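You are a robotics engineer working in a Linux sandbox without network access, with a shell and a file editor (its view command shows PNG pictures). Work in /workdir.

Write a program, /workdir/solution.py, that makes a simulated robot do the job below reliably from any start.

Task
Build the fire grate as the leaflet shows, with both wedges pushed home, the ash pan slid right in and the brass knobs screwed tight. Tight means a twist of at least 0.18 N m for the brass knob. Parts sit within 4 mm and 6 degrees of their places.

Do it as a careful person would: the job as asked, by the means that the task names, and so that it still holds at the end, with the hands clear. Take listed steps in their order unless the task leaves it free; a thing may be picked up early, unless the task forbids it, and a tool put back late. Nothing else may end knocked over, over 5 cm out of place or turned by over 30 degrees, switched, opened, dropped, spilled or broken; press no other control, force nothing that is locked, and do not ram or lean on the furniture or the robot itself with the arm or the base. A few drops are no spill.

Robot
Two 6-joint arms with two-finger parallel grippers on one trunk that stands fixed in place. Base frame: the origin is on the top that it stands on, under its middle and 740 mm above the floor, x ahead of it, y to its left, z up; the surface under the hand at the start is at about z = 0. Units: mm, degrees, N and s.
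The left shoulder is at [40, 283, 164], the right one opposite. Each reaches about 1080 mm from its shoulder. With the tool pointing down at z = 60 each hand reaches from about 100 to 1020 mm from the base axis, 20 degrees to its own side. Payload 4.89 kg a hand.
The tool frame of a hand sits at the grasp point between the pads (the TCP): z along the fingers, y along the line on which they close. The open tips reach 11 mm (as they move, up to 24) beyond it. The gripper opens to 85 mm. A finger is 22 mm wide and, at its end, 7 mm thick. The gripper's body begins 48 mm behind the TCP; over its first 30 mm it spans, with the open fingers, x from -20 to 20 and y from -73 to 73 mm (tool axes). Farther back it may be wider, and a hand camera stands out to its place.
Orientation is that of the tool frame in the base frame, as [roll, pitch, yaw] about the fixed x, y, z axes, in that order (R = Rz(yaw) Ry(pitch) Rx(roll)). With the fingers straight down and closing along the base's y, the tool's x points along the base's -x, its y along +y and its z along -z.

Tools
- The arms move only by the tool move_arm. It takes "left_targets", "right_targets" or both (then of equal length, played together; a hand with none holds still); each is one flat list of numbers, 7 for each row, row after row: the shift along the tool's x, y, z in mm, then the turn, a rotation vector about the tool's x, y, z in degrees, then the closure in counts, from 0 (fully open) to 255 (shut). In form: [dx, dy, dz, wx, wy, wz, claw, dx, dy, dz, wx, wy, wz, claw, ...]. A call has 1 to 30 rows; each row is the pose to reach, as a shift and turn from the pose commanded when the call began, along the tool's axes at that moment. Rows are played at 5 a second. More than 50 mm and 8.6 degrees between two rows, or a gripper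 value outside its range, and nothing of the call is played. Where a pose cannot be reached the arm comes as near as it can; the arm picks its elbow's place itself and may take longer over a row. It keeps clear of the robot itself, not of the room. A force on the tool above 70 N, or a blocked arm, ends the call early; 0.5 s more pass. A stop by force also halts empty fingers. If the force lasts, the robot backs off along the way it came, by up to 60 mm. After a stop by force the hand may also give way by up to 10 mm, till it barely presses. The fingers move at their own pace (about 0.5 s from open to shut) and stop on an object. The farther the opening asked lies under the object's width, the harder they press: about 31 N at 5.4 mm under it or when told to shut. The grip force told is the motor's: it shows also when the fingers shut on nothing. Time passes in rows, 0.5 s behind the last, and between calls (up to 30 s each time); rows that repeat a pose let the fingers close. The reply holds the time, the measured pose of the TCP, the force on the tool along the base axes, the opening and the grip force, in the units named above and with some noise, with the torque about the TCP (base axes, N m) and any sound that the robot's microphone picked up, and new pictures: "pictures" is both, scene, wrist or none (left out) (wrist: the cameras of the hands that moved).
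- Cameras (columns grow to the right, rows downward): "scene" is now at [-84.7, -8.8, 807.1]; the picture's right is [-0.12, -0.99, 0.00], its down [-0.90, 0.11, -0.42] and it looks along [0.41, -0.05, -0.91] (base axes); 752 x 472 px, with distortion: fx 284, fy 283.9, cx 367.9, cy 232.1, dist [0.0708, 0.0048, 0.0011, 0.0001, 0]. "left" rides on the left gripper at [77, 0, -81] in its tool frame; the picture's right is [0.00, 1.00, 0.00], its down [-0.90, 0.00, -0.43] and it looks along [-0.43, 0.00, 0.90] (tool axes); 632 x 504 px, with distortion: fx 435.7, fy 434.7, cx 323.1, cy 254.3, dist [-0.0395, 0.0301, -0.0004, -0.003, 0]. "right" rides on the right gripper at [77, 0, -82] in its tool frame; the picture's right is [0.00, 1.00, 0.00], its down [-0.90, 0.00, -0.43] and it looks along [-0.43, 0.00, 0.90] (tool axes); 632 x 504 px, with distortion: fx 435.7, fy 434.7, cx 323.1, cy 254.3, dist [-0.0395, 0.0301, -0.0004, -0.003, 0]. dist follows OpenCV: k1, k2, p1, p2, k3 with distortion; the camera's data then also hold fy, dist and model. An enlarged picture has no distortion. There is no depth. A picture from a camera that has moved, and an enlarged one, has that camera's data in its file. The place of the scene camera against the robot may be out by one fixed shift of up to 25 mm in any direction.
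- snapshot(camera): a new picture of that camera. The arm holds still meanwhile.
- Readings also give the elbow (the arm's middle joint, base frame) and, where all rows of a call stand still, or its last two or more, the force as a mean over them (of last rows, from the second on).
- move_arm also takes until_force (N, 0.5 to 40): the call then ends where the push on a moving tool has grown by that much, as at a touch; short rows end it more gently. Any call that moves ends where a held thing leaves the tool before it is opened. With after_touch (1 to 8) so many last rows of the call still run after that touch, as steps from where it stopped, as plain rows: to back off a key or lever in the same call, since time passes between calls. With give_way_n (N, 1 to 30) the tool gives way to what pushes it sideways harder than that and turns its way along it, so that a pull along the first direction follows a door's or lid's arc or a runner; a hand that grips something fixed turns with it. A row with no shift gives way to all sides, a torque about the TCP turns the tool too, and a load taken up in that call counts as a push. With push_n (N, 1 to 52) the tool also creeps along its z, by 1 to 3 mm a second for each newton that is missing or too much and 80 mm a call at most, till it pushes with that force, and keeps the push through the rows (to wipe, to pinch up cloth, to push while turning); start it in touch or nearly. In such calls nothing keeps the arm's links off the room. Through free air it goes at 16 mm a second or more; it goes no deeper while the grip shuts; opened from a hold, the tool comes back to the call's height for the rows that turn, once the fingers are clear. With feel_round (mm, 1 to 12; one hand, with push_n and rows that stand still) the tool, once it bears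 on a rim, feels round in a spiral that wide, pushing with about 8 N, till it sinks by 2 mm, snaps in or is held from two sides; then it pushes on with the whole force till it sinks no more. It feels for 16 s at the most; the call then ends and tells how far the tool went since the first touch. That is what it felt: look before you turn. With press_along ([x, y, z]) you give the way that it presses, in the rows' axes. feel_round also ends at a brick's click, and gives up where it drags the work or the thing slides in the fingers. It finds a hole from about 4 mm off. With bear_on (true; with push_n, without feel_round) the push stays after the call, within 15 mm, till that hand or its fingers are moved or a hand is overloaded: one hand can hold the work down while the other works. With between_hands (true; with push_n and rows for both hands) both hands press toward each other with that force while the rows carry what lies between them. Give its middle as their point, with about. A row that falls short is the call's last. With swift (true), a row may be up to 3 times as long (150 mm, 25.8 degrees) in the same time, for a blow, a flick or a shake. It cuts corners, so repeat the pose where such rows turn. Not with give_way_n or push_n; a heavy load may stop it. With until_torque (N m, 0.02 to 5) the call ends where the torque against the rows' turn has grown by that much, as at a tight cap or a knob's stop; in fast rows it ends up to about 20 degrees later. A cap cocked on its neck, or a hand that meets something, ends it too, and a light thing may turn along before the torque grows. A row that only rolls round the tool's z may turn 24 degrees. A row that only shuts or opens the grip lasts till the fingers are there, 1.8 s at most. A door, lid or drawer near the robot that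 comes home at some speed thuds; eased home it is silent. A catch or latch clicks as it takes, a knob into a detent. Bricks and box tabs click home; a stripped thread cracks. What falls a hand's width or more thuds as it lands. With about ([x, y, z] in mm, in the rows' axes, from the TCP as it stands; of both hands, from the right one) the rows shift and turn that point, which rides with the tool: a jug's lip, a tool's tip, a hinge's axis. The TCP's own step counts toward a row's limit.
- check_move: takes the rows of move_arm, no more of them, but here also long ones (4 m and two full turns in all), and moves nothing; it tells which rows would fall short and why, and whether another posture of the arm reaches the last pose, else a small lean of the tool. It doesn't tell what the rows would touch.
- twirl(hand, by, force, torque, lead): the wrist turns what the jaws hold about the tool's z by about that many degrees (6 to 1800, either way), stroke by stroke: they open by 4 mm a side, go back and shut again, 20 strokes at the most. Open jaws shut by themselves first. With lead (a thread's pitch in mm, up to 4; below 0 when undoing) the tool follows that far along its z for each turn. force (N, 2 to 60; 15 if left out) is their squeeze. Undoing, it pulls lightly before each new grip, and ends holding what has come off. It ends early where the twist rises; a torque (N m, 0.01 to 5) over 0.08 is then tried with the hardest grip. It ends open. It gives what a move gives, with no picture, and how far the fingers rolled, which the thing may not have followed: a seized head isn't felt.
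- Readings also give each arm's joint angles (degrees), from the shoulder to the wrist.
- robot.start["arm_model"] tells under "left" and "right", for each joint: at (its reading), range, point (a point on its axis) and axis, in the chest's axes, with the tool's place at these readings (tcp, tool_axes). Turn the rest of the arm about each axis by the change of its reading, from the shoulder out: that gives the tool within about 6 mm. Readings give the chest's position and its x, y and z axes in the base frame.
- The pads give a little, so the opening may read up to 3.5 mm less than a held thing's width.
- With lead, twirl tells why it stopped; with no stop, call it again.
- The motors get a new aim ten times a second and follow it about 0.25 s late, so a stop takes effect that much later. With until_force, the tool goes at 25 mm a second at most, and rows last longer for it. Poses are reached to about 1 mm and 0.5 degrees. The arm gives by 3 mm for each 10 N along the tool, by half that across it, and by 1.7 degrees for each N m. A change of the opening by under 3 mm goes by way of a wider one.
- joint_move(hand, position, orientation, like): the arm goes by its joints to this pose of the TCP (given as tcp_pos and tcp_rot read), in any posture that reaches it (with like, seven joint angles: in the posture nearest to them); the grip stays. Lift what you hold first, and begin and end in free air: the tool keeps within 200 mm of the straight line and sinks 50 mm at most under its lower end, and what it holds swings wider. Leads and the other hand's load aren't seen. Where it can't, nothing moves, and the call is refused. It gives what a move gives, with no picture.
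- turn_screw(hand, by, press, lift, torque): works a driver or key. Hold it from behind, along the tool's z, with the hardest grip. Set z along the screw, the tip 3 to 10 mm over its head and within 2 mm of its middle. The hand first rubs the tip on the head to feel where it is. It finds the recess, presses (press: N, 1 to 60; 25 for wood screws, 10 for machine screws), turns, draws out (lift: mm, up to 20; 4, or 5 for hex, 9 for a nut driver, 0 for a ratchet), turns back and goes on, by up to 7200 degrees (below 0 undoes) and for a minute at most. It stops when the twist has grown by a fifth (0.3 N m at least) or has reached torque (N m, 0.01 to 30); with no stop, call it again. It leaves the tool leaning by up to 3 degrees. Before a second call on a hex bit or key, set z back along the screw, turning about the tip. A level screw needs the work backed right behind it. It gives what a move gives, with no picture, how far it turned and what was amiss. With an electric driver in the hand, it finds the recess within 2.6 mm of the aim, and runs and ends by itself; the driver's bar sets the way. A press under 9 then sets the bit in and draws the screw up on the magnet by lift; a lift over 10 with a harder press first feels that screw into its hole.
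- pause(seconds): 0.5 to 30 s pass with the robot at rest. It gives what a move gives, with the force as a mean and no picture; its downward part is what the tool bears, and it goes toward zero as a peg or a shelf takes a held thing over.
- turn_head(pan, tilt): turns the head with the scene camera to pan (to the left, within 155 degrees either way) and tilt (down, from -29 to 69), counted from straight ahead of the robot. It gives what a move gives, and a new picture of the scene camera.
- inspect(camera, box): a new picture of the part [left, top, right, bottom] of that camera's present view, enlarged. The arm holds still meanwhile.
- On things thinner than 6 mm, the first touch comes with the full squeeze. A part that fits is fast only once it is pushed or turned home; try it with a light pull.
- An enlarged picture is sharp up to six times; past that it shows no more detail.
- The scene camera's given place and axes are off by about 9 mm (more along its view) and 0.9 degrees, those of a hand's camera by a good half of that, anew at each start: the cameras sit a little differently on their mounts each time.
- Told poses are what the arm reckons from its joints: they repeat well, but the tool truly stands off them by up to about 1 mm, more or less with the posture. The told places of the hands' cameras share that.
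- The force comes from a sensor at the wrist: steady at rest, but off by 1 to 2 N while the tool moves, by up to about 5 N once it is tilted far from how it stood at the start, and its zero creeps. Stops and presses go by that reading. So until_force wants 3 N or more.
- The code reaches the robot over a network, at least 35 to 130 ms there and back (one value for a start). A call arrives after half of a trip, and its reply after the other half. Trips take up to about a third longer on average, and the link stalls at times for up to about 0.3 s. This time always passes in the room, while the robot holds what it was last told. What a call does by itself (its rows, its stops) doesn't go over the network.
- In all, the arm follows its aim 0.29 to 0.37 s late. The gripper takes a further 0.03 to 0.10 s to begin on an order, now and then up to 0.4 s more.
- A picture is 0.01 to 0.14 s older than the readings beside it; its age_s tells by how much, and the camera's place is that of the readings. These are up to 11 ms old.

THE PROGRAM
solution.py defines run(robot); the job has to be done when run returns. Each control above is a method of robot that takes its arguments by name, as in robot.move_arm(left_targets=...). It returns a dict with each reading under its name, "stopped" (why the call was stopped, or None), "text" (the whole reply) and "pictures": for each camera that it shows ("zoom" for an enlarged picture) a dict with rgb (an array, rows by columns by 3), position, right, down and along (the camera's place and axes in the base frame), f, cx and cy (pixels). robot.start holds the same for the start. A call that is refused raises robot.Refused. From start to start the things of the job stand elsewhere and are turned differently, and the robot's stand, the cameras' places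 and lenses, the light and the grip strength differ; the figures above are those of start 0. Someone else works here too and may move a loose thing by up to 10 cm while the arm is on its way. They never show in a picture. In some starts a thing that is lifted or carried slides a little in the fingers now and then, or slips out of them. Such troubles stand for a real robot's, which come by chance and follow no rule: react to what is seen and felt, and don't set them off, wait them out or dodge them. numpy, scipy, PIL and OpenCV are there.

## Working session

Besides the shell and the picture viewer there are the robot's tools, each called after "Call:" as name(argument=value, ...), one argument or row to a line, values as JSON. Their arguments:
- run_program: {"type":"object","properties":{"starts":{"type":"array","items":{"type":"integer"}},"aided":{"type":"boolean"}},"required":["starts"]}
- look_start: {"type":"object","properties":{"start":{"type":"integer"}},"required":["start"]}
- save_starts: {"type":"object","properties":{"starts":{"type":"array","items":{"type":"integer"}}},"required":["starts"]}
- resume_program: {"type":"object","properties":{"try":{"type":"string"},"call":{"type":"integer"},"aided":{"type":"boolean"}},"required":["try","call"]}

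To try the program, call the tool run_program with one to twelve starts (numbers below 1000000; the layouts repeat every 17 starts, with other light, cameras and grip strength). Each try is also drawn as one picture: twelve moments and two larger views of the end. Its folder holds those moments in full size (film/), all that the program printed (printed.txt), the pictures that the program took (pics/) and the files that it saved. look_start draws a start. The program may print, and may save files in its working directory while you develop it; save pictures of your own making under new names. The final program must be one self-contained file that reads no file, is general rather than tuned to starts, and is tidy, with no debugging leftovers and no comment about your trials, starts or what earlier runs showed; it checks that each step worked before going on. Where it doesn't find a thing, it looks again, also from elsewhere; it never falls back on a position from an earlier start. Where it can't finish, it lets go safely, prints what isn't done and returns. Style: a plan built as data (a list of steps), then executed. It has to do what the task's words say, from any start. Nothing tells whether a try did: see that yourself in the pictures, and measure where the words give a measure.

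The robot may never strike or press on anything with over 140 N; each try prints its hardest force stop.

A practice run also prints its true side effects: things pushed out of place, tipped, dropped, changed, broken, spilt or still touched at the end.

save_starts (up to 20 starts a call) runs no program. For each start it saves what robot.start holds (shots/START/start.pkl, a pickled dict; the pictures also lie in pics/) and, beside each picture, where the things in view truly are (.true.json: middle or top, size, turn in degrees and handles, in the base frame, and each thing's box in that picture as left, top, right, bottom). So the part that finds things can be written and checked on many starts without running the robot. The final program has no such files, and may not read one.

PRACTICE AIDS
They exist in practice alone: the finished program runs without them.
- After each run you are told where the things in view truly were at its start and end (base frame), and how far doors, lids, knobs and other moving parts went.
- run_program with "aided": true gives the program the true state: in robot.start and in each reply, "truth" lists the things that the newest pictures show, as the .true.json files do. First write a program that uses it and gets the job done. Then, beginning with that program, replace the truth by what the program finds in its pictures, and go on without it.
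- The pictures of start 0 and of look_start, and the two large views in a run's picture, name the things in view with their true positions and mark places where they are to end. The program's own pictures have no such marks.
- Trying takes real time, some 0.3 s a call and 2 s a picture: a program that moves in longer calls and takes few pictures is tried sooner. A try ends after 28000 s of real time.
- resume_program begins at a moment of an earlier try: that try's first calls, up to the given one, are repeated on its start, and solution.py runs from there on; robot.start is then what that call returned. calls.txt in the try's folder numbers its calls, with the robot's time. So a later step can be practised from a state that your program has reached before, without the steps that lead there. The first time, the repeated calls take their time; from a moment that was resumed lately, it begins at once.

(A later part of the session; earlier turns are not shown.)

```bash
cd /workdir && cat src/h_plan.py src/i_hands.py
```

```text
# ---------------------------------------------------------------------------
# Choosing a hand and a grasp
# ---------------------------------------------------------------------------

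# A place to pinch a part: the fingers close along the y of `at`, and their tips go `depth` beyond it.
# The hand may be turned about that y by up to `swing`.
Pinch = namedtuple("Pinch", "at width depth cost swing", defaults=[180])
# `take` and `hold` are the tool's pose in the part's axes before and after the fingers have closed.
Grasp = namedtuple("Grasp", "take hold width steady cost")
# The poses of a part on its way to somewhere, the first of them in free air. A narrow way needs a steady grasp.
Way = namedtuple("Way", "poses cost narrow", defaults=[True])
# `lift` holds the tool's poses on the way up, in its axes at the grasp.
Move = namedtuple("Move", "part arm grasp opening lift way cost")

ENDWISE, EDGEWISE = turn(Z, 90), turn(X, 90)


def pinches(width, depth, places, facing=np.eye(4)):
    return [Pinch(shift(x, y, z) @ facing, width, depth, cost) for x, y, z, cost in places]


def along(offsets, z, per_mm, cost=0.0):
    return [(x, 0, z, cost + per_mm * abs(x)) for x in sorted({s * x for x in offsets for s in (-1, 1)})]


PINCHES = {
    "bar": (pinches(11.8, 6, along((0, 12, 23, 34, 45), 10, 0.03)) + pinches(11.8, 12, along((71,), 30, 0.07))
            + pinches(11.8, 1, along((0, 23), 10, 0.03, 1.5))),
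    "keeper": pinches(22.6, 4, along((0, 15.5, 31, 46.5), 4, 0.08)),
    "wedge": pinches(13.4, 6, [(-2, 0, 9, 0)]),
    "fireback": pinches(5, 10, along((0, 20), 64, 0.08)) + pinches(5, 0, along((0, 20), 64, 0.08, 1.5)),
    "pan": pinches(14, 10, [(0, -73.3, 14, 0)], ENDWISE),
    "post": pinches(11.6, 14, [(0, 0, 88, 0)]) + pinches(11.6, 14, [(0, 0, 88, 0)], ENDWISE),
    "plain rail": pinches(11.4, 5, along((0, 15.5, 46.5), 6, 0.08)),
    "twisted rail": pinches(11, 3, along((0, 15, 30), 3, 0.08)),
    "knob": [Pinch(flat(0, 0, yaw, 20.4), 28, depth, cost)
             for yaw in range(0, 180, 30) for depth, cost in ((12, 0), (7, 2))],
}
# Pinches that only serve to get a part out of an awkward place or pose.
MAKESHIFTS = {
    "bar": (pinches(14.6, 5, along((33, 45), 7.3, 0.05), EDGEWISE)
            + pinches(9.6, 5, along((0, 14), 9.8, 0, 2), EDGEWISE)),
    "keeper": pinches(22.6, 4, along((75, 100), 4, 0.08)) + pinches(8, 8, along((0, 35), 4, 0), EDGEWISE),
    "wedge": pinches(5.2, 4, [(30, 0, 4.5, 1)]) + pinches(10.7, 4, [(30, 0, 5.3, 1)], EDGEWISE),
    "fireback": pinches(5, 10, along((0, 25, 50, 75, 90), 18, 0.04, 1) + along((50, 80), 60, 0.04, 1)),
    "pan": [Pinch(shift(0, 58.9, 19), 3, 10, 2, swing=45)],
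    "post": [Pinch(flat(0, 0, yaw, z), width, 5, cost) for yaw in (0, 90)
             for z, width, cost in ((40, 11.6, 1), (75, 11.6, 1), (14, 11.6, 3), (121, 5.8, 4))],
    "plain rail": pinches(11.4, 5, along((77.5, 95), 6, 0.08)) + pinches(10.5, 5, along((0, 35), 5.8, 0), EDGEWISE),
    "twisted rail": pinches(8.2, 6, along((73, 95), 6, 0.05)) + pinches(11, 6, along((0, 30), 6, 0), EDGEWISE),
    "knob": [Pinch(flat(0, 0, yaw, -4), 17.8, 7, 0) for yaw in range(0, 180, 30)],
}
PITCHES = sorted(range(-165, 181, 15), key=abs)
ROLLS = {"bar": (0, -10, 10, -20, 20),
         **dict.fromkeys(("keeper", "wedge", "fireback", "post", "plain rail", "twisted rail"), (0, -15, 15, -28, 28))}
ROLLING = ("post", "knob")
HELD_SQUARELY = ("knob", "twisted rail")
PAD = 11.0
APPROACH, RETREAT, ELBOW_ROOM = 75, 80, 50
# How far a part is lifted straight up, and then back along the fingers.
LIFTS = ((30, 30), (30, 10), (85, 10), (18, 10), (8, 5))
BASE_ROOM = 116


def squaring(part):
    """The turn about its own axis that closing fingers give to a part that can roll."""
    return turn(Z, heading(part.T[2]) if part.kind in ROLLING and abs(part.T[2, 2]) < 0.9 else 0)


def grasps(part):
    """The ways to take hold of a part as it lies, the best first."""
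    spin = squaring(part)
    T, found, proper = part.T @ spin, [], PINCHES[part.kind]
    for (index, pinch), pitch, roll in product(enumerate(proper + MAKESHIFTS.get(part.kind, [])), PITCHES,
                                               ROLLS.get(part.kind, (0,))):
        square = pinch.at @ turn(Y, pitch)
        slope, cant, upright, height = (T @ square)[2]
        lean = math.degrees(math.acos(np.clip(upright, -1, 1)))
        if lean < (82 if part.kind == "fireback" else 50) and abs(pitch) <= pinch.swing:
            height -= 1.5 + (pinch.width / 2 + 11) * abs(cant + math.sin(math.radians(roll)))
            edge = PAD * (np.clip(height / (pinch.depth * upright + PAD * abs(slope)), 0.2, 1) if lean > 25 else 1)
            depth = min(pinch.depth, (height - edge * abs(slope)) / upright)
            cost = pinch.cost + 0.05 * lean + 0.25 * abs(roll) + 0.3 * (pinch.depth - depth) - 2 * min(depth, 0)
            steady = index < len(proper) and (roll == 0 or part.kind in ("bar", "fireback"))
            steady &= pitch == 0 or part.kind not in HELD_SQUARELY
            for flip in (0, 180) if depth > -2 else ():
                tool = flat(np.sign(slope) * (PAD - edge), 0, flip, finger_reach(pinch.width) - depth) @ DOWN
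                found.append(Grasp(spin @ square @ turn(X, roll) @ tool, square @ tool, pinch.width, steady, cost))
    return sorted(found, key=lambda grasp: grasp.cost)


def second_grasps(kind, hold, width):
    """The good grasps that are left for the other hand while one holds a part."""
    fingers = gripper(hold, width + 10)
    for grasp in free_grasps(kind):
        if -0.8 < hold[:3, 2] @ grasp.take[:3, 2] < 0.5 and all(
                separation(gripper(grasp.take @ shift(z=-back), grasp.width + play), fingers, 5) > 4.5
                for back, play in ((0, 0), (0, 22), (25, 22), (APPROACH, 22))):
            yield grasp


@lru_cache(maxsize=None)
def free_grasps(kind):
    """The grasps with which a hand takes a part over; the pan's wall serves when the pan has to be turned upright."""
    aloft = Body(kind, shift(z=100))
    return [grasp for grasp in grasps(aloft) if (grasp.cost < 2.4 if grasp.steady else kind == "pan")]


def plumbing(direction):
    """The least turn that brings a direction straight down."""
    return pose(R=Rotation.align_vectors([-Z], [direction])[0].as_matrix())


def stepped(poses, step):
    """The poses, with others between them at about the given spacing."""
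    shares = [np.arange(0, 1, step / (gap(A, B)[0] + 1)) for A, B in zip(poses, poses[1:])]
    return [between(A, B, share) for A, B, each in zip(poses, poses[1:], shares) for share in each] + [poses[-1]]


class Planner(Bench):
    def __init__(self, robot):
        super().__init__(robot)
        self.failed = []

    def room_for(self, arm, postures, part=None):
        room = 10.0
        for posture in postures:
            room = self.clearance(posture, arm.other.base, [part], room) if room > 0 else room
        return room

    def lifts(self, part, grasp):
        """Series of the tool's poses that bring a part up.

        A part that lies by an arm's base is first drawn out from there. A fallen fireback is raised until it hangs.
        """
        tool = part.T @ grasp.take
        if part.kind == "fireback" and not grasp.steady:
            plumb = pose(tool[:3, 3], (plumbing(tool[:3, 2]) @ tool)[:3, :3])
            return [[raised(tool, 15), raised(plumb, 90), raised(plumb, 190)]]
        offsets = np.vstack([(carry(part.T, part.shape.cloud) - arm.kinematics.root) * (1, 1, 0) for arm in self.arms])
        nearest = offsets[np.linalg.norm(offsets, axis=1).argmin()]
        out = BASE_ROOM * unit(nearest) - nearest
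        sidelong = [(up * Z, up * Z + out, 45 * Z + out) for up in (12, 24) if out @ nearest > 0]
        straight = [(up * Z, up * Z - back * tool[:3, 2]) for up, back in LIFTS]
        return [[pose(offset) @ tool for offset in lift] for lift in sidelong + straight]

    def weigh(self, part, arm, grasp, ways):
        """The best move with this hand and grasp, or None. Without any ways, the part is only lifted."""
        tool, width, load = part.T @ grasp.take, grasp.width, (part.kind, inv(grasp.hold))
        if not grasp.steady and any(way.narrow for way in ways):
            return None
        failures = [gap(T, tool) for other, T in self.failed if other is arm]
        if arm.kinematics.joints(tool) is None or sum(distance < 60 for distance, _ in failures) > 1:
            return None
        if separation(gripper(part.T @ grasp.hold, width + 2), part, 1) < 0:
            return None
        for play in (22, 14, 9, 5):
            taking = [Posture(arm, tool @ shift(z=-back), width + play) for back in (0, 12, 25, 50, APPROACH)]
            room = self.room_for(arm, taking, part)
            if room > play / 4:
                break
        if room < 0.7 or separation(taking[0].gripper, part, 1) < 0:
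            return None
        for lift in self.lifts(part, grasp):
            lifted = [Posture(arm, T, width, load) for T in lift]
            if self.room_for(arm, lifted[1:], part) > 4:
                break
        else:
            return None
        cost = grasp.cost + 2 / room + 5 / play + 3 * sum(sum(failure) < 25 for failure in failures)
        move, best = Move(part, arm, grasp, min(OPEN, width + play), inv(tool) @ lift, None, cost), None
        for way in ways or [Way([lifted[-1].bodies[1].T], 0)]:
            tools = [P @ grasp.hold for P in way.poses]
            if best and best.cost < cost + way.cost + 0.5 or any(arm.kinematics.joints(T) is None for T in tools):
                continue
            placing = [Posture(arm, tools[-1], width + 6), *(Posture(arm, T, width) for T in stepped(tools, 20)),
                       Posture(arm, tools[0], width, load), Posture(arm, tools[-1] @ shift(z=-RETREAT), width + 6)]
            room = min(self.room_for(arm, placing, part), 8 * placing[0].gripper.lowest, 8 * taking[0].gripper.lowest)
            stand = room > 0.7 and next(self.stands_clear_of(arm.other, taking + lifted), None)
            if stand and any(self.stands_clear_of(arm.other, placing)):
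                stretch = sum(max(0, 50 - p.q[2]) + 3 * max(0, p.q[0] - 50) for p in (taking[0], placing[0]))
                total = (cost + way.cost + 2 / room + 0.05 * stretch + 0.002 * abs(taking[0].q[5] - placing[0].q[5])
                         + 0.004 * (taking[0].q[0] + placing[0].q[0]) + (stand is not arm.other.stands[0]))
                if best is None or total < best.cost:
                    best = move._replace(way=way, cost=total)
        return best

    def choose(self, parts, ways):
        """The best move that brings one of the parts along one of the ways, or None."""
        best = None
        for part in parts:
            for grasp, arm in product(grasps(part), self.arms):
                if best and best.cost < grasp.cost + 1.5:
                    break
                move = self.weigh(part, arm, grasp, ways)
                if move and (best is None or move.cost < best.cost):
                    best = move
        return best

    # Passing a part from hand to hand

    def meeting_poses(self, part, giver, hold, take):
        """Poses for a part at which both hands point about equally far down, preferably not over the frame.

        The fireback is too heavy to be held out sideways, and is left to hang.
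        """
        up, heights = -unit(hold[:3, 2] + take[:3, 2]), (130, 230)
        if part.kind == "fireback":
            up, heights = unit(carry(hold, PAD * Z) - part.shape.middle), (260, 330)
        ahead = giver.side * unit(np.cross(take[:3, 2] - hold[:3, 2], up))
        axes = pose((hold[:3, 3] + take[:3, 3]) / 2, np.c_[ahead, np.cross(up, ahead), up])
        spots = sorted(product((300, 400, 500), (-260, -130, 0, 130, 260), (0, -30, 30), heights),
                       key=lambda s: s[3] + abs(s[2]) - min(250, math.dist(s[:2], self.frame.middle[:2])))
        return [flat(*spot) @ inv(axes) for spot in spots]

    def meeting(self, part, giver, hold, width, ways):
        """Where a hand can hold out a part, and the other hand's move from there; or None."""
        taker, found, before = giver.other, None, (part.local, part.on)
        for grasp in takewhile(lambda _: not found, second_grasps(part.kind, hold, width)):
            approach = [grasp.take @ shift(z=-back) for back in (0, 25, APPROACH, 2 * APPROACH)]
            for T in self.meeting_poses(part, giver, hold, grasp.take):
                giving = Posture(giver, T @ hold, width, (part.kind, inv(hold)))
                leaving = Posture(giver, T @ hold @ shift(z=-RETREAT), width + 10)
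                if min(self.clearance(p, taker.base, [part]) for p in (giving, leaving)) > 15 and all(
                        self.clearance(p, giving.balls, [part]) > 10 and self.clearance(giving, p.balls, [part]) > 10
                        for p in (Posture(taker, T @ each, grasp.width + 22) for each in approach)):
                    part.put(T)
                    move = self.weigh(part, taker, grasp, ways)
                    found = move and (T, move)
                    break
        part.local, part.on = before
        return found

    def choose_giver(self, parts, ways):
        """A move that lifts one of the parts so that the other hand can take it along one of the ways, or None."""
        for part in parts:
            moves = (self.weigh(part, arm, grasp, []) for grasp in grasps(part)
                     if any(second_grasps(part.kind, grasp.hold, grasp.width)) for arm in self.arms)
            for move in sorted(islice(filter(None, moves), 24), key=lambda move: move.cost):
                if self.meeting(part, move.arm, move.grasp.hold, move.grasp.width, ways):
                    return move
        return None

    # Setting a part aside

    def free_spots(self, part, shunned=(), upright=True):
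        """Ways to set a part down on the bare table, within easy reach; upright, or else as it lies."""
        rest = (np.eye(4) if upright else pose(R=part.T[:3, :3]) @ squaring(part)) @ pose(-part.shape.middle)
        rest = raised(rest, -Body(part.kind, rest).lowest)
        berths = {**{body: 20 for body in self.bodies if body is not part}, **dict.fromkeys(shunned, ELBOW_ROOM)}
        spots = sorted(product(range(170, 640, 35), range(-490, 491, 35)),
                       key=lambda p: math.hypot(p[0] - 380, 0.6 * p[1]) + 0.3 * math.dist(p, part.middle[:2]))
        ways, taken = [], []
        for spot, yaw in product(spots, (0, 90, 45, 135)):
            trial = Body(part.kind, flat(*spot, yaw) @ rest)
            corners = carry(inv(self.table.T) @ trial.T, trial.shape.corners)
            if (len(taken) < 14 and all(math.dist(spot, other) > 90 or yaw != turned for other, turned in taken)
                    and np.all(np.abs(corners[:, :2]) < self.table.shape.half[:2] - 40)
                    and all(separation(trial, other, mm) >= mm for other, mm in berths.items())
                    and self.handy(trial, part)):
                taken.append((spot, yaw))
                for T in (trial.T, flat(*spot, yaw + 180) @ rest):
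                    ways.append(Way([raised(T, 60), raised(T, 20), T], 0.1 * len(taken), narrow=False))
        if not ways:
            raise Trouble(f"there is no free spot for the {part.kind}")
        return ways

    def handy(self, trial, part):
        """Whether a hand could take the part by its best grasp, if it lay as `trial` does."""
        return any(self.room_for(arm, [Posture(arm, trial.T @ grasp.take, grasp.width + 14)], part) > 4
                   for grasp in grasps(trial)[:2] for arm in self.arms)


# ---------------------------------------------------------------------------
# Taking, passing and putting down
# ---------------------------------------------------------------------------

EMPTY = 1.0
# How far a part can roll and yaw between the pads, which flat faces cannot.
WOBBLE = {"twisted rail": (25, 8), "pan": (10, 3)}
TOPPLING = ("post", "fireback")
POST_SHOULDER = 108


def allow_for_thread(arm):
    """A narrow opening tells that a post has slid on until the fingers have it by its thread."""
    part = arm.held
    if part.kind == "post" and arm.opening < 8.5:
        tips = carry(inv(part.local), finger_reach(arm.opening) * Z)
        part.local = part.local @ shift(z=min(0, tips[2] - POST_SHOULDER))


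def hoisted(part, place, hold):
    """The tool's pose that holds a part in a place, raised by as much as the part has sagged from that hold."""
    tool = place @ hold
    return raised(tool, max(0, Body(part.kind, place).lowest - Body(part.kind, tool @ part.local).lowest))


class Handler(Planner):
    def __init__(self, robot):
        super().__init__(robot)
        self.current = self.frame
        self.taken_from = self.first_hold = None

    def open_wide(self, arm):
        """Takes the fingers out of the camera's way, if there is room."""
        if arm.jaws < OPEN and self.clearance(Posture(arm, arm.T, OPEN), arm.other.posture().whole) > 3:
            self.set_jaws(arm, OPEN)

    def hover(self, move):
        part, arm, grasp = move[:3]
        self.tell(move)  #DBG
        self.current, tool = part, part.T @ grasp.take
        lifted = [Posture(arm, T, grasp.width, (part.kind, inv(grasp.hold))) for T in tool @ move.lift]
        if self.room_for(arm, [Posture(arm, tool @ shift(z=-APPROACH), OPEN)]) < 5:
            self.set_jaws(arm, move.opening)
        self.travel(arm, tool @ shift(z=-APPROACH), [Posture(arm, tool, move.opening), *lifted])

    def refit_part(self, part, views):
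        """Corrects the place of a part that lies still."""
        if slid_lengthwise(part, views, self.bodies):
            raise Trouble(f"the {part.kind} has been moved along its length")
        before = part.local
        share = settle(sights_of(views, [part], self.bodies), sliding(part, 3, 5))
        if share < CERTAIN:
            part.local = before
            share = refit(views, [part], self.bodies, 8, 8)
        self.note('look', views, [part], round(share, 2), untwist(inv(before) @ part.local))  #DBG
        if share < BORNE_OUT:
            part.local = before
            if sum(s.matches()[1] for s in sights_of(views, [part], self.bodies)) > 15:
                raise Trouble(f"the {part.kind} is not where it was")

    def grip(self, move):
        part, arm, grasp = move[:3]
        tool, arm.jaws = part.T @ grasp.take, move.opening
        self.follow(arm, [tool @ shift(z=-42)], pace=0.5)
        self.touch(arm, tool, 6, step=5)
        self.say(arm, 'down', untwist(inv(tool) @ arm.T))  #DBG
        if gap(arm.T, tool)[0] > 2.5:
            raise Trouble(f"the fingers met something on their way to the {part.kind}")
        self.set_jaws(arm, 0)
        askew = gap(grasp.take, grasp.hold)[1] / 2 if part.kind == "fireback" else 0
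        if not max(EMPTY, grasp.width - 4) <= arm.opening <= grasp.width + 4 + askew:
            raise Trouble(f"the fingers closed to {arm.opening:.1f} mm on the {part.kind}")
        x, _, z = (inv(arm.T) @ tool)[:3, 3]
        part.local, part.on, arm.held = shift(x, 0, z) @ inv(grasp.hold), arm, part
        self.first_hold = grasp.hold

    def take(self, move):
        """Grips and lifts a part, and looks whether one that is held far from its middle has sagged."""
        part, arm, grasp = move[:3]
        self.failed.append((arm, part.T @ grasp.take))
        self.hover(move)
        self.refit_part(part, [self.snap(arm)])
        self.grip(move)
        self.taken_from = part.T
        self.haunts.append(Body(part.kind, part.T))
        stopped = self.play(arm, stepped([arm.aim, *arm.aim @ move.lift], 7), until_force=16)["stopped"]
        if stopped:
            raise Trouble(f"the {part.kind} did not come up ({stopped})")
        self.failed.pop()
        self.say(arm, 'lifted')  #DBG
        if math.dist(part.middle[:2], arm.T[:2, 3]) > 42:
            self.glance_at_load(arm)

    def measure_grip(self, arm, views, least):
        """Measures how the held part sits in the fingers, allowing for a slide. False if it is not seen there."""
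        allow_for_thread(arm)
        part, fits, (roll, yaw) = arm.held, [], WOBBLE.get(arm.held.kind, (0, 0))
        before, pads = part.local, inv(part.local) @ shift(z=finger_reach(arm.opening) - 6)
        for doubt, (mm, degrees) in enumerate(((0, 0), (12, 20), (35, 100))):
            if doubt < 2 or max(fits)[0] < 0.7:
                part.local = before
                if doubt:
                    slide = Slack(part, (mm, 0, mm, roll, degrees, yaw), pads)
                    scan(sights_of(views, [part], self.bodies), slide, 2.5 * doubt, 125 * degrees + 500 * roll)
                sights = sights_of(views, [part], self.bodies)
                adjust(sights, [Slack(part, (1, 0.5, 1, 0.5 + roll / 10, 2, 0.5 + yaw / 10), pads)])
                fits.append((support(sights) - 0.05 * doubt, doubt, part.local))
        share, _, part.local = max(fits)
        self.note('grip', views, [part, self.frame], [round(float(f[0]), 2) for f in fits], untwist(inv(pads) @ inv(before) @ part.local @ pads))  #DBG
        if share < least:
            part.local = before
        return share >= least

    def glance_at_load(self, arm):
        self.measure_grip(arm, [self.snap(arm), self.zoom(arm.held.middle, 450)], BORNE_OUT)

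    def check_grip(self, arm, views):
        if arm.opening < EMPTY or not self.measure_grip(arm, views, 0.52):
            raise Trouble(f"the {arm.held.kind} is not seen in the fingers")

    def release(self, arm):
        arm.held = self.taken_from = None
        self.set_jaws(arm, float(arm.opening) + 7)
        self.follow(arm, [self.withdrawn(arm, RETREAT)], pace=0.7)
        self.open_wide(arm)

    def let_go(self, arm, on=None):
        arm.held.put(arm.held.T, on)
        self.release(arm)

    def put_down(self, arm, places):
        """Leaves the held part in the first of these resting poses where the hand has room. False if there is none.

        Where the hand cannot lean far enough to level a part that has sagged, the table is left to turn it back.
        """
        part = arm.held
        for hold, place in product((inv(part.local), self.first_hold), places):
            tool = place @ hold
            down, above = Posture(arm, tool, arm.opening + 6), hoisted(part, raised(place, 55), hold)
            if min(self.room_for(arm, [down, arm.posture(above)]), down.gripper.lowest + 3) > 0:
                self.travel(arm, above, [arm.posture(tool)])
                self.touch(arm, raised(tool, -4), 6, step=5)
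                self.let_go(arm)
                part.put(place)
                return True
        return False

    def hand_over(self, first, ways):
        """Lifts a part with one hand and takes it with the other. Returns the other hand's move."""
        part, giver, taker = first.part, first.arm, first.arm.other
        self.take(first)
        for _ in range(3):
            meeting = self.meeting(part, giver, inv(part.local), first.grasp.width, ways)
            if not meeting:
                break
            offer, move = meeting
            self.tell(move)  #DBG
            self.travel(giver, offer @ inv(part.local))
            if not self.reach(taker, offer @ move.grasp.take @ shift(z=-2 * APPROACH)):
                break
            self.check_grip(giver, [self.snap(giver), self.snap(taker), self.zoom(part.middle, 350)])
            if max(np.divide(gap(part.T @ move.grasp.take, offer @ move.grasp.take), (15, 10))) < 1:
                self.grip(move)
                self.release(giver)
                return move
        raise Trouble(f"the {part.kind} cannot be passed to the other hand")

    def pick_up(self, parts, ways, pass_upright=True):
        """Gets one of the parts into a hand that can bring it along one of the ways. Returns the move, or None."""
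        move = self.choose(parts, ways)
        if move:
            self.take(move)
            return move
        first = self.choose_giver([part for part in parts if pass_upright or part.T[2, 2] < 0.9], ways)
        return first and self.hand_over(first, ways)

    def shift_aside(self, part, shunned=()):
        """Moves a part to a free spot where it is easy to take, upright if that can be done. False if no hand can."""
        for upright, allowed in ((True, part.kind not in TOPPLING), (False, part.T[2, 2] < 0.9)):
            ways = self.free_spots(part, shunned, upright) if allowed else []
            move = ways and self.pick_up([part], ways)
            if move:
                if not self.put_down(move.arm, [way.poses[-1] for way in (move.way, *ways)]):
                    raise Trouble(f"there is no room to put the {part.kind} down")
                self.search_around(part.middle)
                return True
        return False

    # After trouble

    def unload(self, arm):
        """Leaves the held part where it rests, or else puts it back, on a free spot or, at worst, straight down.

        For a long part a free spot comes first, as it can be taken by its middle there.
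        """
        part = arm.held
        self.set_jaws(arm, 0)
        if arm.opening < EMPTY:
            arm.held = None
            self.lose(part)
            return
        if min(part.lowest, separation(part, self.frame, 9)) > 3:
            self.touch(arm, self.withdrawn(arm, 40), 12, step=5)
            self.glance_at_load(arm)
            places = [way.poses[-1] for way in self.free_spots(part)]
            if self.taken_from is not None:
                places.insert(len(places) if part.kind in LONG else 0, self.taken_from)
            if self.put_down(arm, places):
                return
            while not self.touch(arm, raised(arm.aim, -60), 5, step=5) and arm.T[2, 3] > 0:
                pass
        self.let_go(arm)

    def free_hands(self):
        """Leaves both hands empty and parked."""
        for arm in sorted(self.arms, key=lambda arm: arm.held is not None):
            if arm.held:
                self.unload(arm)
            if arm.T[2, 3] < 70 or self.clearance(arm.posture(), arm.other.posture().whole) < 12:
                self.set_jaws(arm, max(arm.jaws, float(arm.opening) + 7 * (arm.jaws == 0)))
                self.touch(arm, self.withdrawn(arm, 60), 12, step=5)
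        for arm in sorted(self.arms, key=lambda arm: -arm.T[2, 3]):
            self.park(arm)
            self.open_wide(arm)
```

```bash
cd /workdir && cat src/j_job.py src/y_dev.py
```

```text
# ---------------------------------------------------------------------------
# Building the grate
# ---------------------------------------------------------------------------

# For each kind of part: how far above its place it can first touch, and the turns that leave it the same.
ENTRY = {"bar": 9, "keeper": 29, "fireback": 42, "post": 38, "plain rail": 67, "twisted rail": 21, "knob": 10}
ALIKE = {"bar": 180, "keeper": 180, "fireback": 180, "post": 90, "plain rail": 180, "twisted rail": 180, "knob": 30}
# How far off its place a part may look, and how far short of it one may be that is in but not yet home.
LEEWAY, NEAR_MISS = (5.0, 5.0, 2.8), (12.0, 12.0, 8.0)
SHORT = {"wedge": (-22, 0, 0), "pan": (0, -75, 3), "knob": (0, 0, 5)}
PECKS = ((0, 0), (0, 0), (1.2, 0), (-1.2, 0), (0, 1.2), (0, -1.2))
WEDGE_PECKS = (0, 0, 0.6, -0.6, 1.2, -1.2, 1.8, -1.8)
# How far past the leaflet's place a wedge is pushed, so that its taper takes up most of the play in the lug.
WEDGE_BITE = 2.4
THREAD, THREAD_PITCH, TIGHT = 6.2, 1.0, 0.3
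PAN_HANDLE_END, PAN_TILTS, PAN_SAGS = 106.8, (0, 8, 16, 22, 28, 34, 40), (0, 5, 10, 15, 20)
MOST_ATTEMPTS = 8


class Job(Handler):
    def __init__(self, robot, plan):
        super().__init__(robot)
        self.plan, self.done, self.watcher = plan, {}, None
        self.haunts += [Body(step.kind, step.goal, self.frame) for step in plan if not step.finishing]

    # What is where

    def occupant(self, step, leeway=LEEWAY):
        """The part that sits in a step's place, or None."""
        alike, short = ALIKE.get(step.kind, 360), np.array(SHORT.get(step.kind, (0, 0, 0)))
        for part in self.parts(step.kind):
            L, corners = inv(self.frame.T @ step.goal) @ part.T, part.shape.corners
            off = carry(L @ turn(Z, -alike * round(heading(L[:3, 0]) / alike)), corners) - corners
            if part.on not in self.arms and np.all(np.abs(off - short / 2) < leeway + 0.6 * np.abs(short)):
                return part
        return None

    def undone(self):
        return [step for step in self.plan if self.done.get(step.name) not in self.bodies]

    def loose(self, kind=None):
        fitted = [self.occupant(step) for step in self.plan]
        return [part for part in self.parts(kind) if part not in fitted]

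    def strays(self):
        """The loose parts that lie in the frame or against it or another part, the topmost first."""
        found = [part for part in self.loose()
                 if np.all(np.abs(carry(inv(self.frame.T), part.middle)[:2]) < (SIDE, SLOT))
                 or any(separation(part, other, 2) < 2 for other in (self.frame, *self.parts()) if other is not part)]
        return sorted(found, key=lambda part: -part.middle[2])

    # Measuring at the frame

    def watch(self, arm, point, tools):
        """Has the other hand look at a point from the side, clear of these poses of the working hand."""
        across = heading(tools[0][:3, 1])
        bearings = [across + angle for angle in (30, -30, 150, -150)]
        twirled = [tools[-1] @ turn(Z, yaw) for yaw in range(45, 360, 45) if self.current.kind == "knob"]
        postures = [arm.posture(T) for T in (*tools, *twirled, tools[-1] @ shift(z=-RETREAT))]
        found = self.aim_camera(arm.other, point, bearings, 35, 280 + self.current.shape.radius / 2, postures)
        self.watcher = arm.other if found else None

    def dismiss_watcher(self):
        watcher, self.watcher = self.watcher, None
        for stand in self.stands_clear_of(watcher, [watcher.other.posture()]) if watcher else ():
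            if self.reach(watcher, stand.gripper.T):
                break

    def close_views(self, arm, part):
        """Pictures of a part over or on the frame, with the frame fitted to them."""
        width, before = 220 + 1.6 * part.shape.radius, self.frame.T
        views = [self.snap(arm), self.zoom(part.middle, width)]
        views += [self.zoom(part.middle, width, self.watcher)] if self.watcher else []
        self.frame.local = flat(*before[:2, 3], heading(before[:3, 0]))
        scan(sights_of(views, [self.frame], self.bodies), sliding(self.frame, 8, 3), 2)
        sights = sights_of(views, [self.frame], self.bodies)
        adjust(sights, [Slack(self.frame, (3, 3, 0.7, 0.1, 0.1, 1.5)),
                        *(Slack(view, (1.5, 1.5, 1.5, 0.05, 0.05, 0.1)) for view in views[1:])])
        print('     frame', untwist(inv(before) @ self.frame.T), [round(support([s]), 2) for s in sights], *[untwist(v.local)[:3] for v in views[1:]])  #DBG
        if support(sights) < 0.5:
            self.frame.local = before
            raise Trouble("the frame is not where it was")
        return views

    def fit_seat(self, step, part, views):
        """Fits a part near its place, as lying level unless it rides on something. True if it is seen in its place."""
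        part.put(part.T, self.frame)
        fits, short = [(0.55, False, part.local)], np.abs(SHORT.get(part.kind, (0, 0, 0)))
        scan(sights_of(views, [part], self.bodies), Slack(part, (*short / 2, 0, 0, 0)), 2)
        L, rises = inv(step.goal) @ part.local, short[2] > 0
        for seated in (False, True):
            part.local = step.goal @ (flat(*L[:2, 3], heading(L[:3, 0]), rises * L[2, 3]) if seated else L)
            sights = sights_of(views, [part], self.bodies)
            slack = Slack(part, (2, 2, 2 * rises, 0, 0, 1)) if seated else floating(part, 2, 1)
            adjust(sights, [slack], (4, 2.5, 1.5, 1))
            if seated or part.middle[2] > carry(self.frame.T @ step.goal, part.shape.middle)[2] + 1:
                fits.append((support(sights) + 0.07 * seated, True, part.local))
        _, seen, best = max(fits, key=lambda fit: fit[0])
        part.local = raised(best, seen * max(0, (step.goal - best)[2, 3]))
        self.note('seat', views, [part, self.frame], [round(f[0], 2) for f in fits], untwist(inv(self.frame.T @ step.goal) @ part.T))  #DBG
        return seen and self.occupant(step) is part

    def measure_seat(self, arm, step, part):
        """Looks how a part sits, and returns its offset from its place."""
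        if not self.fit_seat(step, part, self.close_views(arm, part)):
            raise Trouble(f"the {part.kind} is not seen in its place")
        return carry(inv(self.frame.T @ step.goal), part.T[:3, 3])

    def lean_of_posts(self, views, goal):
        """How a rail or a knob has to be shifted and turned, in the frame's axes, to meet the tops of the posts."""
        posts = [post for post in self.parts("post") if post.on is self.frame]
        for post in posts:
            adjust(sights_of(views, [post], self.bodies), [Slack(post, (0.1, 0.1, 0.3, 0.3, 0.3, 2), shift(z=20))])
        left, right = sorted((carry(post.local, 125 * Z)[:2] for post in posts), key=lambda top: top[0])
        x, y = left + (right - left) * (goal[0, 3] + SIDE) / (2 * SIDE)
        return flat(x, y, heading(right - left)) @ shift(*-goal[:2, 3])

    def line_up(self, arm, *ways):
        """Looks, and returns the tool's poses for the first of the held part's ways (in the frame's axes) with room."""
        part, lean = arm.held, np.eye(4)
        views = self.close_views(arm, part)
        self.check_grip(arm, views)
        if part.kind in ("plain rail", "twisted rail", "knob"):
            lean = self.lean_of_posts(views, ways[0][-1])
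            print('     lean', (lean @ ways[0][-1] - ways[0][-1])[:2, 3], round(heading(lean[:3, 0]), 2))  #DBG
        eccentric = np.linalg.norm(part.local[:2, 3]) + 25 * np.linalg.norm(part.local[:2, 2])
        for least, way in product((2.5, -1.5), ways) if part.kind != "knob" or eccentric < 5 else ():
            tools = [self.frame.T @ lean @ P @ inv(part.local) for P in way]
            if all(self.room_for(arm, [Posture(arm, T, arm.opening)]) > least for T in stepped(tools, 20)[::-1]):
                break
        else:
            raise Trouble(f"the {part.kind} has slid too far in the fingers")
        if any(ball_gap(arm.posture(T).whole, arm.other.posture().whole) < OTHER_ARM_MARGIN
               for T in (*tools, tools[-1] @ shift(z=-RETREAT))):
            self.dismiss_watcher()
        return tools

    # Bringing parts

    def fetch(self, kind, ways):
        """Brings a part to the start of one of the ways (in the frame's axes). Returns the arm and that way."""
        for again in range(5):
            strays, parts = self.strays(), self.loose(kind)
            if not parts:
                raise Trouble(f"no {kind} was found")
            if strays and strays[0].kind != kind and self.shift_aside(strays[0]):
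                continue
            placed = [Way([self.frame.T @ P for P in way.poses], way.cost) for way in ways]
            move = (self.pick_up([part for part in strays if part in parts], placed, pass_upright=again)
                    or self.pick_up(parts, placed, pass_upright=again))
            if move:
                arm, tools = move.arm, [P @ move.grasp.hold for P in move.way.poses]
                start = hoisted(move.part, move.way.poses[0], move.grasp.hold)
                self.travel(arm, start, [arm.posture(T) for T in tools])
                self.watch(arm, (move.part.middle + carry(move.way.poses[-1], move.part.shape.middle)) / 2, tools)
                return arm, [inv(self.frame.T) @ P for P in move.way.poses]
            beside = [other for other in self.loose()
                      if other not in parts and separation(parts[0], other, ELBOW_ROOM) < ELBOW_ROOM - 5]
            if not any(map(self.shift_aside, parts)) and again and not any(self.shift_aside(b, parts) for b in beside):
                break
        self.failed.clear()
        raise Trouble(f"no hand can bring the {kind} to its place")

    def lower(self, step, short):
        """Fetches a part and lowers it until it rests, at most `short` above its place. Returns the arm."""
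        heights = ENTRY[step.kind] + (42 if step.kind == "post" else 22), ENTRY[step.kind] + 5, 0
        arm, way = self.fetch(step.kind, [Way([raised(step.goal @ turn(Z, yaw), height) for height in heights],
                                              yaw * (step.kind == "fireback") / 60)
                                          for yaw in range(0, 360, ALIKE[step.kind])])
        for peck in PECKS:
            above, entry, home = self.line_up(arm, [shift(*peck) @ P for P in way])
            self.follow(arm, [raised(entry, 10), entry], pace=0.4)
            if not self.touch(arm, raised(entry, -10), 7, step=2):
                self.touch(arm, raised(home, -3), 7, step=4)
            self.say(arm, 'in', untwist(inv(home) @ arm.T))  #DBG
            if arm.T[2, 3] - home[2, 3] <= short:
                return arm
            self.follow(arm, [raised(arm.aim, above[2, 3] - arm.aim[2, 3])], pace=0.3)
        raise Trouble(f"the {step.kind} does not go in")

    def creep(self, arm, direction, distance):
        """Pushes in small steps until the hand has gone that far or meets a firm stop. True at a stop."""
        start, force = arm.T[:3, 3], arm.force
        if distance > 5 and self.touch(arm, pose((distance - 3) * direction) @ arm.aim, 8):
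            return True
        for _ in range(20):
            firm = (force - arm.force) @ direction > 4
            if firm or (arm.T[:3, 3] - start) @ direction > distance - 0.45:
                self.say(arm, 'crept', round(distance, 1), round((arm.T[:3, 3] - start) @ direction, 1), firm)  #DBG
                return firm
            self.play(arm, [pose(0.4 * direction) @ arm.aim] * 2)
        return False

    def reach_over(self, step):
        """Brings a hand over the part that is in a step's place, with the other one watching. Returns the move."""
        part = self.occupant(step)
        move = self.choose([part], [Way([raised(part.T, 60), part.T], 0)])
        if move is None:
            raise Trouble(f"no hand can get at the {part.kind}")
        self.failed.append((move.arm, part.T @ move.grasp.take))
        self.hover(move)
        self.failed.pop()
        self.watch(move.arm, part.middle, [part.T @ move.grasp.take])
        return move

    def twirl(self, arm, degrees):
        """Screws a knob on by so many degrees at most. True if it came tight."""
        reply = self.call("twirl", hand=arm.hand, by=degrees, force=20, torque=TIGHT, lead=THREAD_PITCH)
        arm.aim = arm.T
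        return "torque asked for" in reply["text"]

    # The kinds of step

    def set_in(self, step):
        arm = self.lower(step, 2.0)
        self.let_go(arm, self.frame)
        self.measure_seat(arm, step, self.current)

    def start_wedge(self, step):
        stages = ((-36, 25), (-36, 1.8), (-32, 1.8), (-18, 1.8), (-10, 0.6), (WEDGE_BITE, 0.6))
        arm, way = self.fetch("wedge", [Way([step.goal @ shift(x, 0, z) for x, z in stages], 0)])
        for aside in WEDGE_PECKS:
            above, entry, *inside, home = self.line_up(arm, [shift(y=aside) @ P for P in way])
            self.follow(arm, [raised(entry, 10), entry], pace=0.4)
            if not any(self.touch(arm, tool, 6) for tool in inside):
                break
            self.say(arm, 'wedge caught', aside)  #DBG
            self.follow(arm, [entry, above], pace=0.2)
        else:
            raise Trouble("the wedge does not go in")
        inward = (self.frame.T @ step.goal)[:3, 0]
        self.creep(arm, inward, (home - arm.T)[:3, 3] @ inward - 0.2)
        self.let_go(arm, self.frame)
        self.measure_seat(arm, step, self.current)

    def push_wedge(self, step):
        """Measures how deep a wedge is in, and pushes it to its depth."""
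        move, firm = self.reach_over(step), False
        inward = (self.frame.T @ step.goal)[:3, 0]
        for _ in range(6):
            short = WEDGE_BITE - self.measure_seat(move.arm, step, move.part)[0]
            if -0.6 < short < (5 if firm else 0.6):
                return
            self.grip(move)
            firm = self.creep(move.arm, np.sign(short) * inward, abs(short))
            self.let_go(move.arm, self.frame)
        raise Trouble("the wedge does not come to rest in its place")

    def pan_way(self, tilt, sag=0):
        """The pan's way in, by its rear bottom edge.

        A tilt lifts the handle over what stands before the frame. A sag in the fingers is left for the table to take
        out, as the handle comes down while the rear edge rests on it.
        """
        lean = 24 * math.sin(math.radians(tilt))
        stages = ((-88 - lean, 80, tilt, 0), (-88 - lean, 26, tilt, 0), (-56 - lean, 9, tilt, 0), (-54, 3, tilt, 0),
                  (-32, 2, min(tilt, 13), sag), (-10, 2, min(tilt, 3), sag), (25, 1, 0, sag))
        handle = PINCHES["pan"][0].at
        return Way([shift(0, y, z) @ turn(X, -angle) @ shift(0, -60) @ handle @ turn(Y, droop) @ inv(handle)
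                    for y, z, angle, droop in stages], 0)

    def clear_lane(self):
        """Chooses the tilt for the pan's way, and moves loose parts out of that way."""
        options, movable = [], [part for part in self.loose() if part.kind not in TOPPLING]
        for tilt in PAN_TILTS:
            lane = [Body("pan", self.frame.T @ P) for P in stepped(self.pan_way(tilt).poses, 15)]
            inside = [body for body in self.bodies if self.frame not in (body, body.on) and body.kind != "pan"
                      and min(separation(pan, body, 6) for pan in lane) < (6 if body in movable else 4)]
            options.append((tilt / 8 + sum(3 if body in movable else 100 for body in inside), tilt, inside, lane))
        _, tilt, inside, lane = min(options, key=lambda option: option[0])
        if any(self.shift_aside(body, lane) for body in inside if body in movable):
            return self.clear_lane()
        return tilt

    def start_pan(self, step):
        least = self.clear_lane()
        arm, _ = self.fetch("pan", [self.pan_way(least)])
        ways = [self.pan_way(tilt, sag).poses for sag, tilt in product(PAN_SAGS, PAN_TILTS) if tilt >= least]
        tools = self.line_up(arm, *ways)
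        self.follow(arm, tools[:1], pace=0.4)
        for done, tool in enumerate(tools[1:]):
            if self.touch(arm, tool, 8, step=5) and gap(arm.T, tool)[0] > (15 if tool is tools[-1] else 3):
                self.say(arm, 'pan stop', done, untwist(inv(tool) @ arm.T))  #DBG
                self.follow(arm, tools[done::-1], pace=0.2)
                raise Trouble("the pan met something on its way in")
            self.say(arm, 'pan', done)  #DBG
        self.let_go(arm, self.frame)
        self.current.local = ways[0][-1]
        self.measure_seat(arm, step, self.current)

    def push_pan(self, step):
        """Pushes the pan against its stop, with shut fingers at its handle."""
        self.current = pan = self.occupant(step)
        short, options = -carry(inv(self.frame.T @ step.goal), pan.T[:3, 3])[1], []
        handle = pose(carry(pan.T, -PAN_HANDLE_END * Y) * (1, 1, 0), self.frame.T[:3, :3])
        for arm, lean, yaw in product(self.arms, (0, 15, -15, 30), (90, -90)):
            tool = shift(0, -PAD, 6 + abs(lean) / 6) @ turn(X, lean) @ flat(0, 0, yaw, finger_reach(0)) @ DOWN
            tools = [handle @ shift(y=y) @ tool @ shift(z=-back) for y, back in ((-7, RETREAT), (-7, 0), (short, 0))]
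            room = self.room_for(arm, [Posture(arm, T, 0) for T in stepped(tools, 15)], pan)
            options.append((abs(lean) / 10 + math.dist(arm.T[:3, 3], pan.middle) / 200 + gap(arm.T, tools[0])[1] / 100
                            - room + 100 * (room <= 0), arm, tools))
        _, arm, (above, behind, home) = min(options, key=lambda option: option[0])
        self.set_jaws(arm, 0)
        self.travel(arm, above, [arm.posture(behind), arm.posture(home)])
        self.watch(arm, pan.middle, [above, home, behind])
        if not self.touch(arm, behind, 6, step=5):
            self.touch(arm, pose(6 * handle[:3, 1]) @ home, 8, step=2)
        self.say(arm, 'pan home', untwist(inv(home) @ arm.T))  #DBG
        pan.put(self.frame.T @ step.goal @ shift(y=min(0, (arm.T - home)[:3, 3] @ handle[:3, 1])), self.frame)
        self.follow(arm, [behind, above], pace=0.6)
        self.open_wide(arm)
        if self.measure_seat(arm, step, pan)[1] < -2.5:
            raise Trouble("the pan stopped short")

    def start_knob(self, step):
        arm = self.lower(step, THREAD + 1.3)
        self.twirl(arm, 540)
        self.let_go(arm, self.frame)
        self.current.local = raised(step.goal, self.current.local[2, 3] - step.goal[2, 3])
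        self.measure_seat(arm, step, self.current)

    def tighten_knob(self, step):
        """Screws a knob down until the twist says twice running that it is tight."""
        move = self.reach_over(step)
        arm, knob = move.arm, move.part
        knob.put(pose(carry(self.frame.T @ step.goal, self.measure_seat(arm, step, knob)))
                 @ turn(Z, heading(knob.T[:3, 0])), self.frame)
        self.grip(move)
        tight = any(self.twirl(arm, 1200) and self.twirl(arm, 60) for _ in range(5))
        self.let_go(arm, self.frame)
        knob.local = step.goal
        if self.measure_seat(arm, step, knob)[2] > 1.5 or not tight:
            raise Trouble("the knob is not tight")

    # Working through the plan

    def perform(self, step):
        if step.finishing or not self.occupant(step):
            step.action(self, step)
        part = self.done[step.name] = self.occupant(step)
        print(f"{step.name}: {gap(part.T, self.frame.T @ step.goal)[0]:.1f} mm from its place")
        self.dismiss_watcher()

    def review(self, spot):
        """Frees the hands, and brings what is known about the things around a spot up to date."""
        self.watcher = None
        self.free_hands()
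        views = self.take_stock(spot)
        for step in self.plan:
            part = self.occupant(step, NEAR_MISS)
            if part in self.loose(step.kind):
                self.fit_seat(step, part, views)
        loose = self.loose()
        for part in self.parts():
            part.put(part.T, None if part in loose else self.frame)
        self.done = {name: part for name, part in self.done.items() if part not in loose}

    def attempt(self, action, *arguments):
        """Does something, and returns whether it went as planned."""
        try:
            action(*arguments)
        except Exception as fault:
            print("Trouble:", fault)
            self.blame(fault)  #DBG
            return False
        return True

    def carry_out(self):
        attempts, calm = Counter(), True
        while self.undone():
            if self.checkpoint(self.undone()[0], calm): return  #DBG
            calm = calm or self.attempt(self.review, self.current.middle)
            step = self.undone()[0]
            attempts[step.name] += 1
            if attempts[step.name] > MOST_ATTEMPTS:
                return
            calm = calm and self.attempt(self.perform, step)
            if not self.undone():
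                calm = self.attempt(self.review, self.frame.middle)


# `goal` is a part's place in the frame's axes. A finishing step works on the part that is already there.
Step = namedtuple("Step", "name kind goal action finishing", defaults=[False])


def in_and_home(name, kind, goal, start, finish):
    return [Step(f"{name} in", kind, goal, start), Step(f"{name} home", kind, goal, finish, finishing=True)]


PLAN = [
    *(Step(f"bar {n + 4}", "bar", flat(NOTCH * n, 0, 90, 43), Job.set_in) for n in (-3, 3, -2, 2, -1, 1, 0)),
    Step("keeper", "keeper", shift(z=57.7), Job.set_in),
    *in_and_home("left wedge", "wedge", flat(-147, 0, 0, 65.8), Job.start_wedge, Job.push_wedge),
    *in_and_home("right wedge", "wedge", flat(147, 0, 180, 65.8), Job.start_wedge, Job.push_wedge),
    Step("fireback", "fireback", shift(0, SLOT, 40), Job.set_in),
    *in_and_home("ash pan", "pan", shift(0, 12), Job.start_pan, Job.push_pan),
    Step("left post", "post", shift(-SIDE, FRONT, 18), Job.set_in),
    Step("right post", "post", shift(SIDE, FRONT, 18), Job.set_in),
    Step("plain rail", "plain rail", shift(0, FRONT, 80), Job.set_in),
    Step("twisted rail", "twisted rail", shift(0, FRONT, 126), Job.set_in),
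    *in_and_home("left knob", "knob", shift(-SIDE, FRONT, 138), Job.start_knob, Job.tighten_knob),
    *in_and_home("right knob", "knob", shift(SIDE, FRONT, 138), Job.start_knob, Job.tighten_knob),
]


def run(robot):
    job = Job(robot, PLAN)
    if job.attempt(job.survey):
        job.carry_out()
    if not job.attempt(job.free_hands):
        job.attempt(job.free_hands)
    undone = [step.name for step in job.undone()]
    print("Not done: " + ", ".join(undone) if undone else "The grate is built.")


# ---- development harness ----
import pickle, time, os, traceback
np.set_printoptions(suppress=True, precision=1, linewidth=200)
class Counting:
    def __init__(s, robot, n): s.r, s.n, s.start, s.Refused, s.last = robot, n, robot.start, robot.Refused, {}
    def __getattr__(s, name):
        def f(**kw):
            s.n += 1
            r = getattr(s.r, name)(**kw)
            if 'left_tcp_pos' in r: s.last = r
            s.truth = r.get('truth') or []
            with open('log.pkl', 'ab') as fh: pickle.dump((s.n, name, kw, {k: ({c: {a: b for a, b in p.items() if a != 'rgb'} for c, p in v.items()} if k == 'pictures' else v) for k, v in r.items()}), fh)
            if name not in ('snapshot', 'inspect'):
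                extra = [l[:230] for l in r['text'].split('\n') if not l.startswith(('left_', 'right_', 'time', 'chest', 'head', 'left joints', 'right joints', 'stops so', 'hardest press'))]
                if extra: print('      [%d]' % s.n, *[e.replace('the force on the tool changed by as much as was asked; the commanded pose now lies on the row\'s line, as far along as the tool got', 'touch') for e in extra])
            return r
        return f
def _note(self, tag, views, bodies, *info):
    print('    ', tag, self.robot.n, *info); ims = []
    for v in views:
        im = np.zeros((504, 752, 3), np.uint8); im[:v.size[1], :v.size[0]] = (255 * (v.rgb[..., ::-1] / 255.) ** .7)
        for s in sights_of([v], bodies, self.bodies):
            uv, _, _, ok = s.project()
            for q, o in zip(uv[ok], s.outline[ok]): cv2.circle(im, tuple(int(round(a * 16)) for a in q), 13, ((0, 0, 255) if s.body is bodies[0] else (255, 128, 0)) if o else (0, 255, 0), -1, cv2.LINE_AA, 4)
        ims.append(im[:, :v.size[0]])
    cv2.imwrite('o%04d_%s.jpg' % (self.robot.n, tag), np.hstack(ims))
def _say(self, arm, tag, *info): print('    ', tag, self.robot.n, *info, 'F', arm.force, 'M', (np.array(self.robot.last[arm.hand + '_wrist_torque']) * 100).round(), 'w', arm.opening)
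def _tell(self, m): print('   move', m.part.kind, m.part.T[:3, 3].round(), m.arm.hand, 'at', m.grasp.hold[:3, 3], 'z', m.grasp.take[:3, 2], 'open', m.opening, 'cost %.1f' % m.cost)
def _blame(self, e): print('   @', self.robot.n, '/'.join(f.name for f in traceback.extract_tb(e.__traceback__)[1:]), '' if isinstance(e, Trouble) else 'BUG ' + traceback.format_exc()[-400:])
def dump_views(views): return [(cv2.imencode('.png', v.rgb)[1], v.focal, v.centre, np.packbits(v.clear), v.T, [(g.T, g.shape.solids[0][:, 1].min() * 2) for g in v.grippers]) for v in views]
def _dump(self, tag, views): pickle.dump(dict(lost=[(b.kind, b.T) for b in self.lost], bodies=[(b.kind, b.T) for b in self.bodies], table=self.table.T, views=dump_views(views)), open('%s%04d.pkl' % (tag, self.robot.n), 'wb')) if self.lost else None
def _checkpoint(job, step, calm):
    B = job.bodies; i = [s.name for s in PLAN].index(step.name)
    if any(a.held for a in job.arms): B = B + job.arms
    name = 'ck%02d.pkl' % i if calm else 'ck%02d_%d.pkl' % (i, job.robot.n)
    pickle.dump(dict(n=job.robot.n, step=i, calm=calm, bodies=[(b.kind, b.local, b.on and B.index(b.on)) for b in job.bodies], table=job.table.T, wall=job.wall, head=job.head.T,
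                     lost=[(b.kind, b.T) for b in job.lost], done={k: B.index(b) for k, b in job.done.items() if b in B}, current=job.current.T, taken_from=job.taken_from, haunts=[(b.kind, b.T) for b in job.haunts if not b.on],
                     arms=[(a.mount.T, a.aim, a.jaws) for a in job.arms], last={k: v for k, v in job.robot.last.items() if k not in ('pictures', 'truth')}), open(name, 'wb'))
    print('CK', name[2:-4], step.name, 'call', job.robot.n, 't', job.robot.last.get('time'), 'cpu', round(time.process_time()))
    return i >= LAST
Rig.note, Rig.say, Rig.tell, Rig.blame, Rig.dump, Rig.checkpoint = _note, _say, _tell, _blame, _dump, _checkpoint
def load_state(job, c):
    B = job.bodies = [Body(k, T) for k, T, _ in c['bodies']]
    for b, (_, _, on) in zip(B, c['bodies']):
        b.on = None if on is None else (B + job.arms)[on]
        if b.on in job.arms: b.on.held = b
        if b.kind in ('frame', 'leaflet'): setattr(job, b.kind, b)
    job.table.local, job.wall, job.head.local = c['table'], c['wall'], c['head']
    for a, (m, aim, jaws) in zip(job.arms, c['arms']): a.read(c['last']); a.mount.local, a.aim, a.jaws = m, a.T if aim is None else aim, jaws
    job.haunts = [Body(s.kind, s.goal, job.frame) for s in PLAN if not s.finishing] + [Body(*x) for x in c.get('haunts', [])]
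    job.lost = [Body(*x) for x in c.get('lost', [])]; job.current = Body('knob', c.get('current', job.frame.T)); job.taken_from = c.get('taken_from')
    job.done = {k: B[i] for k, i in c['done'].items()} if 'done' in c else {s.name: job.occupant(s) for s in PLAN}
real_run = run
def run(robot):
    try:
        if not RESUME:
            pickle.dump(dict(robot.start), open('start.pkl', 'wb'))
            if 'experiment' not in globals(): return real_run(Counting(robot, 0))
            job = Job(Counting(robot, 0), PLAN); job.survey()
        else:
            import glob; f = min(glob.glob(RESUME), key=lambda f: abs(pickle.load(open(f, 'rb')).get('time', 0) - robot.start['time']))
            c = pickle.load(open(f, 'rb')); c['last'] = c['last'] or dict(robot.start)
            robot = Counting(robot, c['n']); robot.start = pickle.load(open(os.path.dirname(f) + '/start.pkl', 'rb')); pickle.dump(robot.start, open('start.pkl', 'wb')); robot.last = c['last']
            job = Job(robot, PLAN); load_state(job, c)
            if not c.get('calm', True): job.attempt(job.review, job.current.middle)
        if 'experiment' in globals(): experiment(job)
        job.carry_out(); print('undone', [s.name for s in job.undone()][:3])
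    except Exception: print(traceback.format_exc())
    finally: print((' ' * 100 + '\n') * 40)
```

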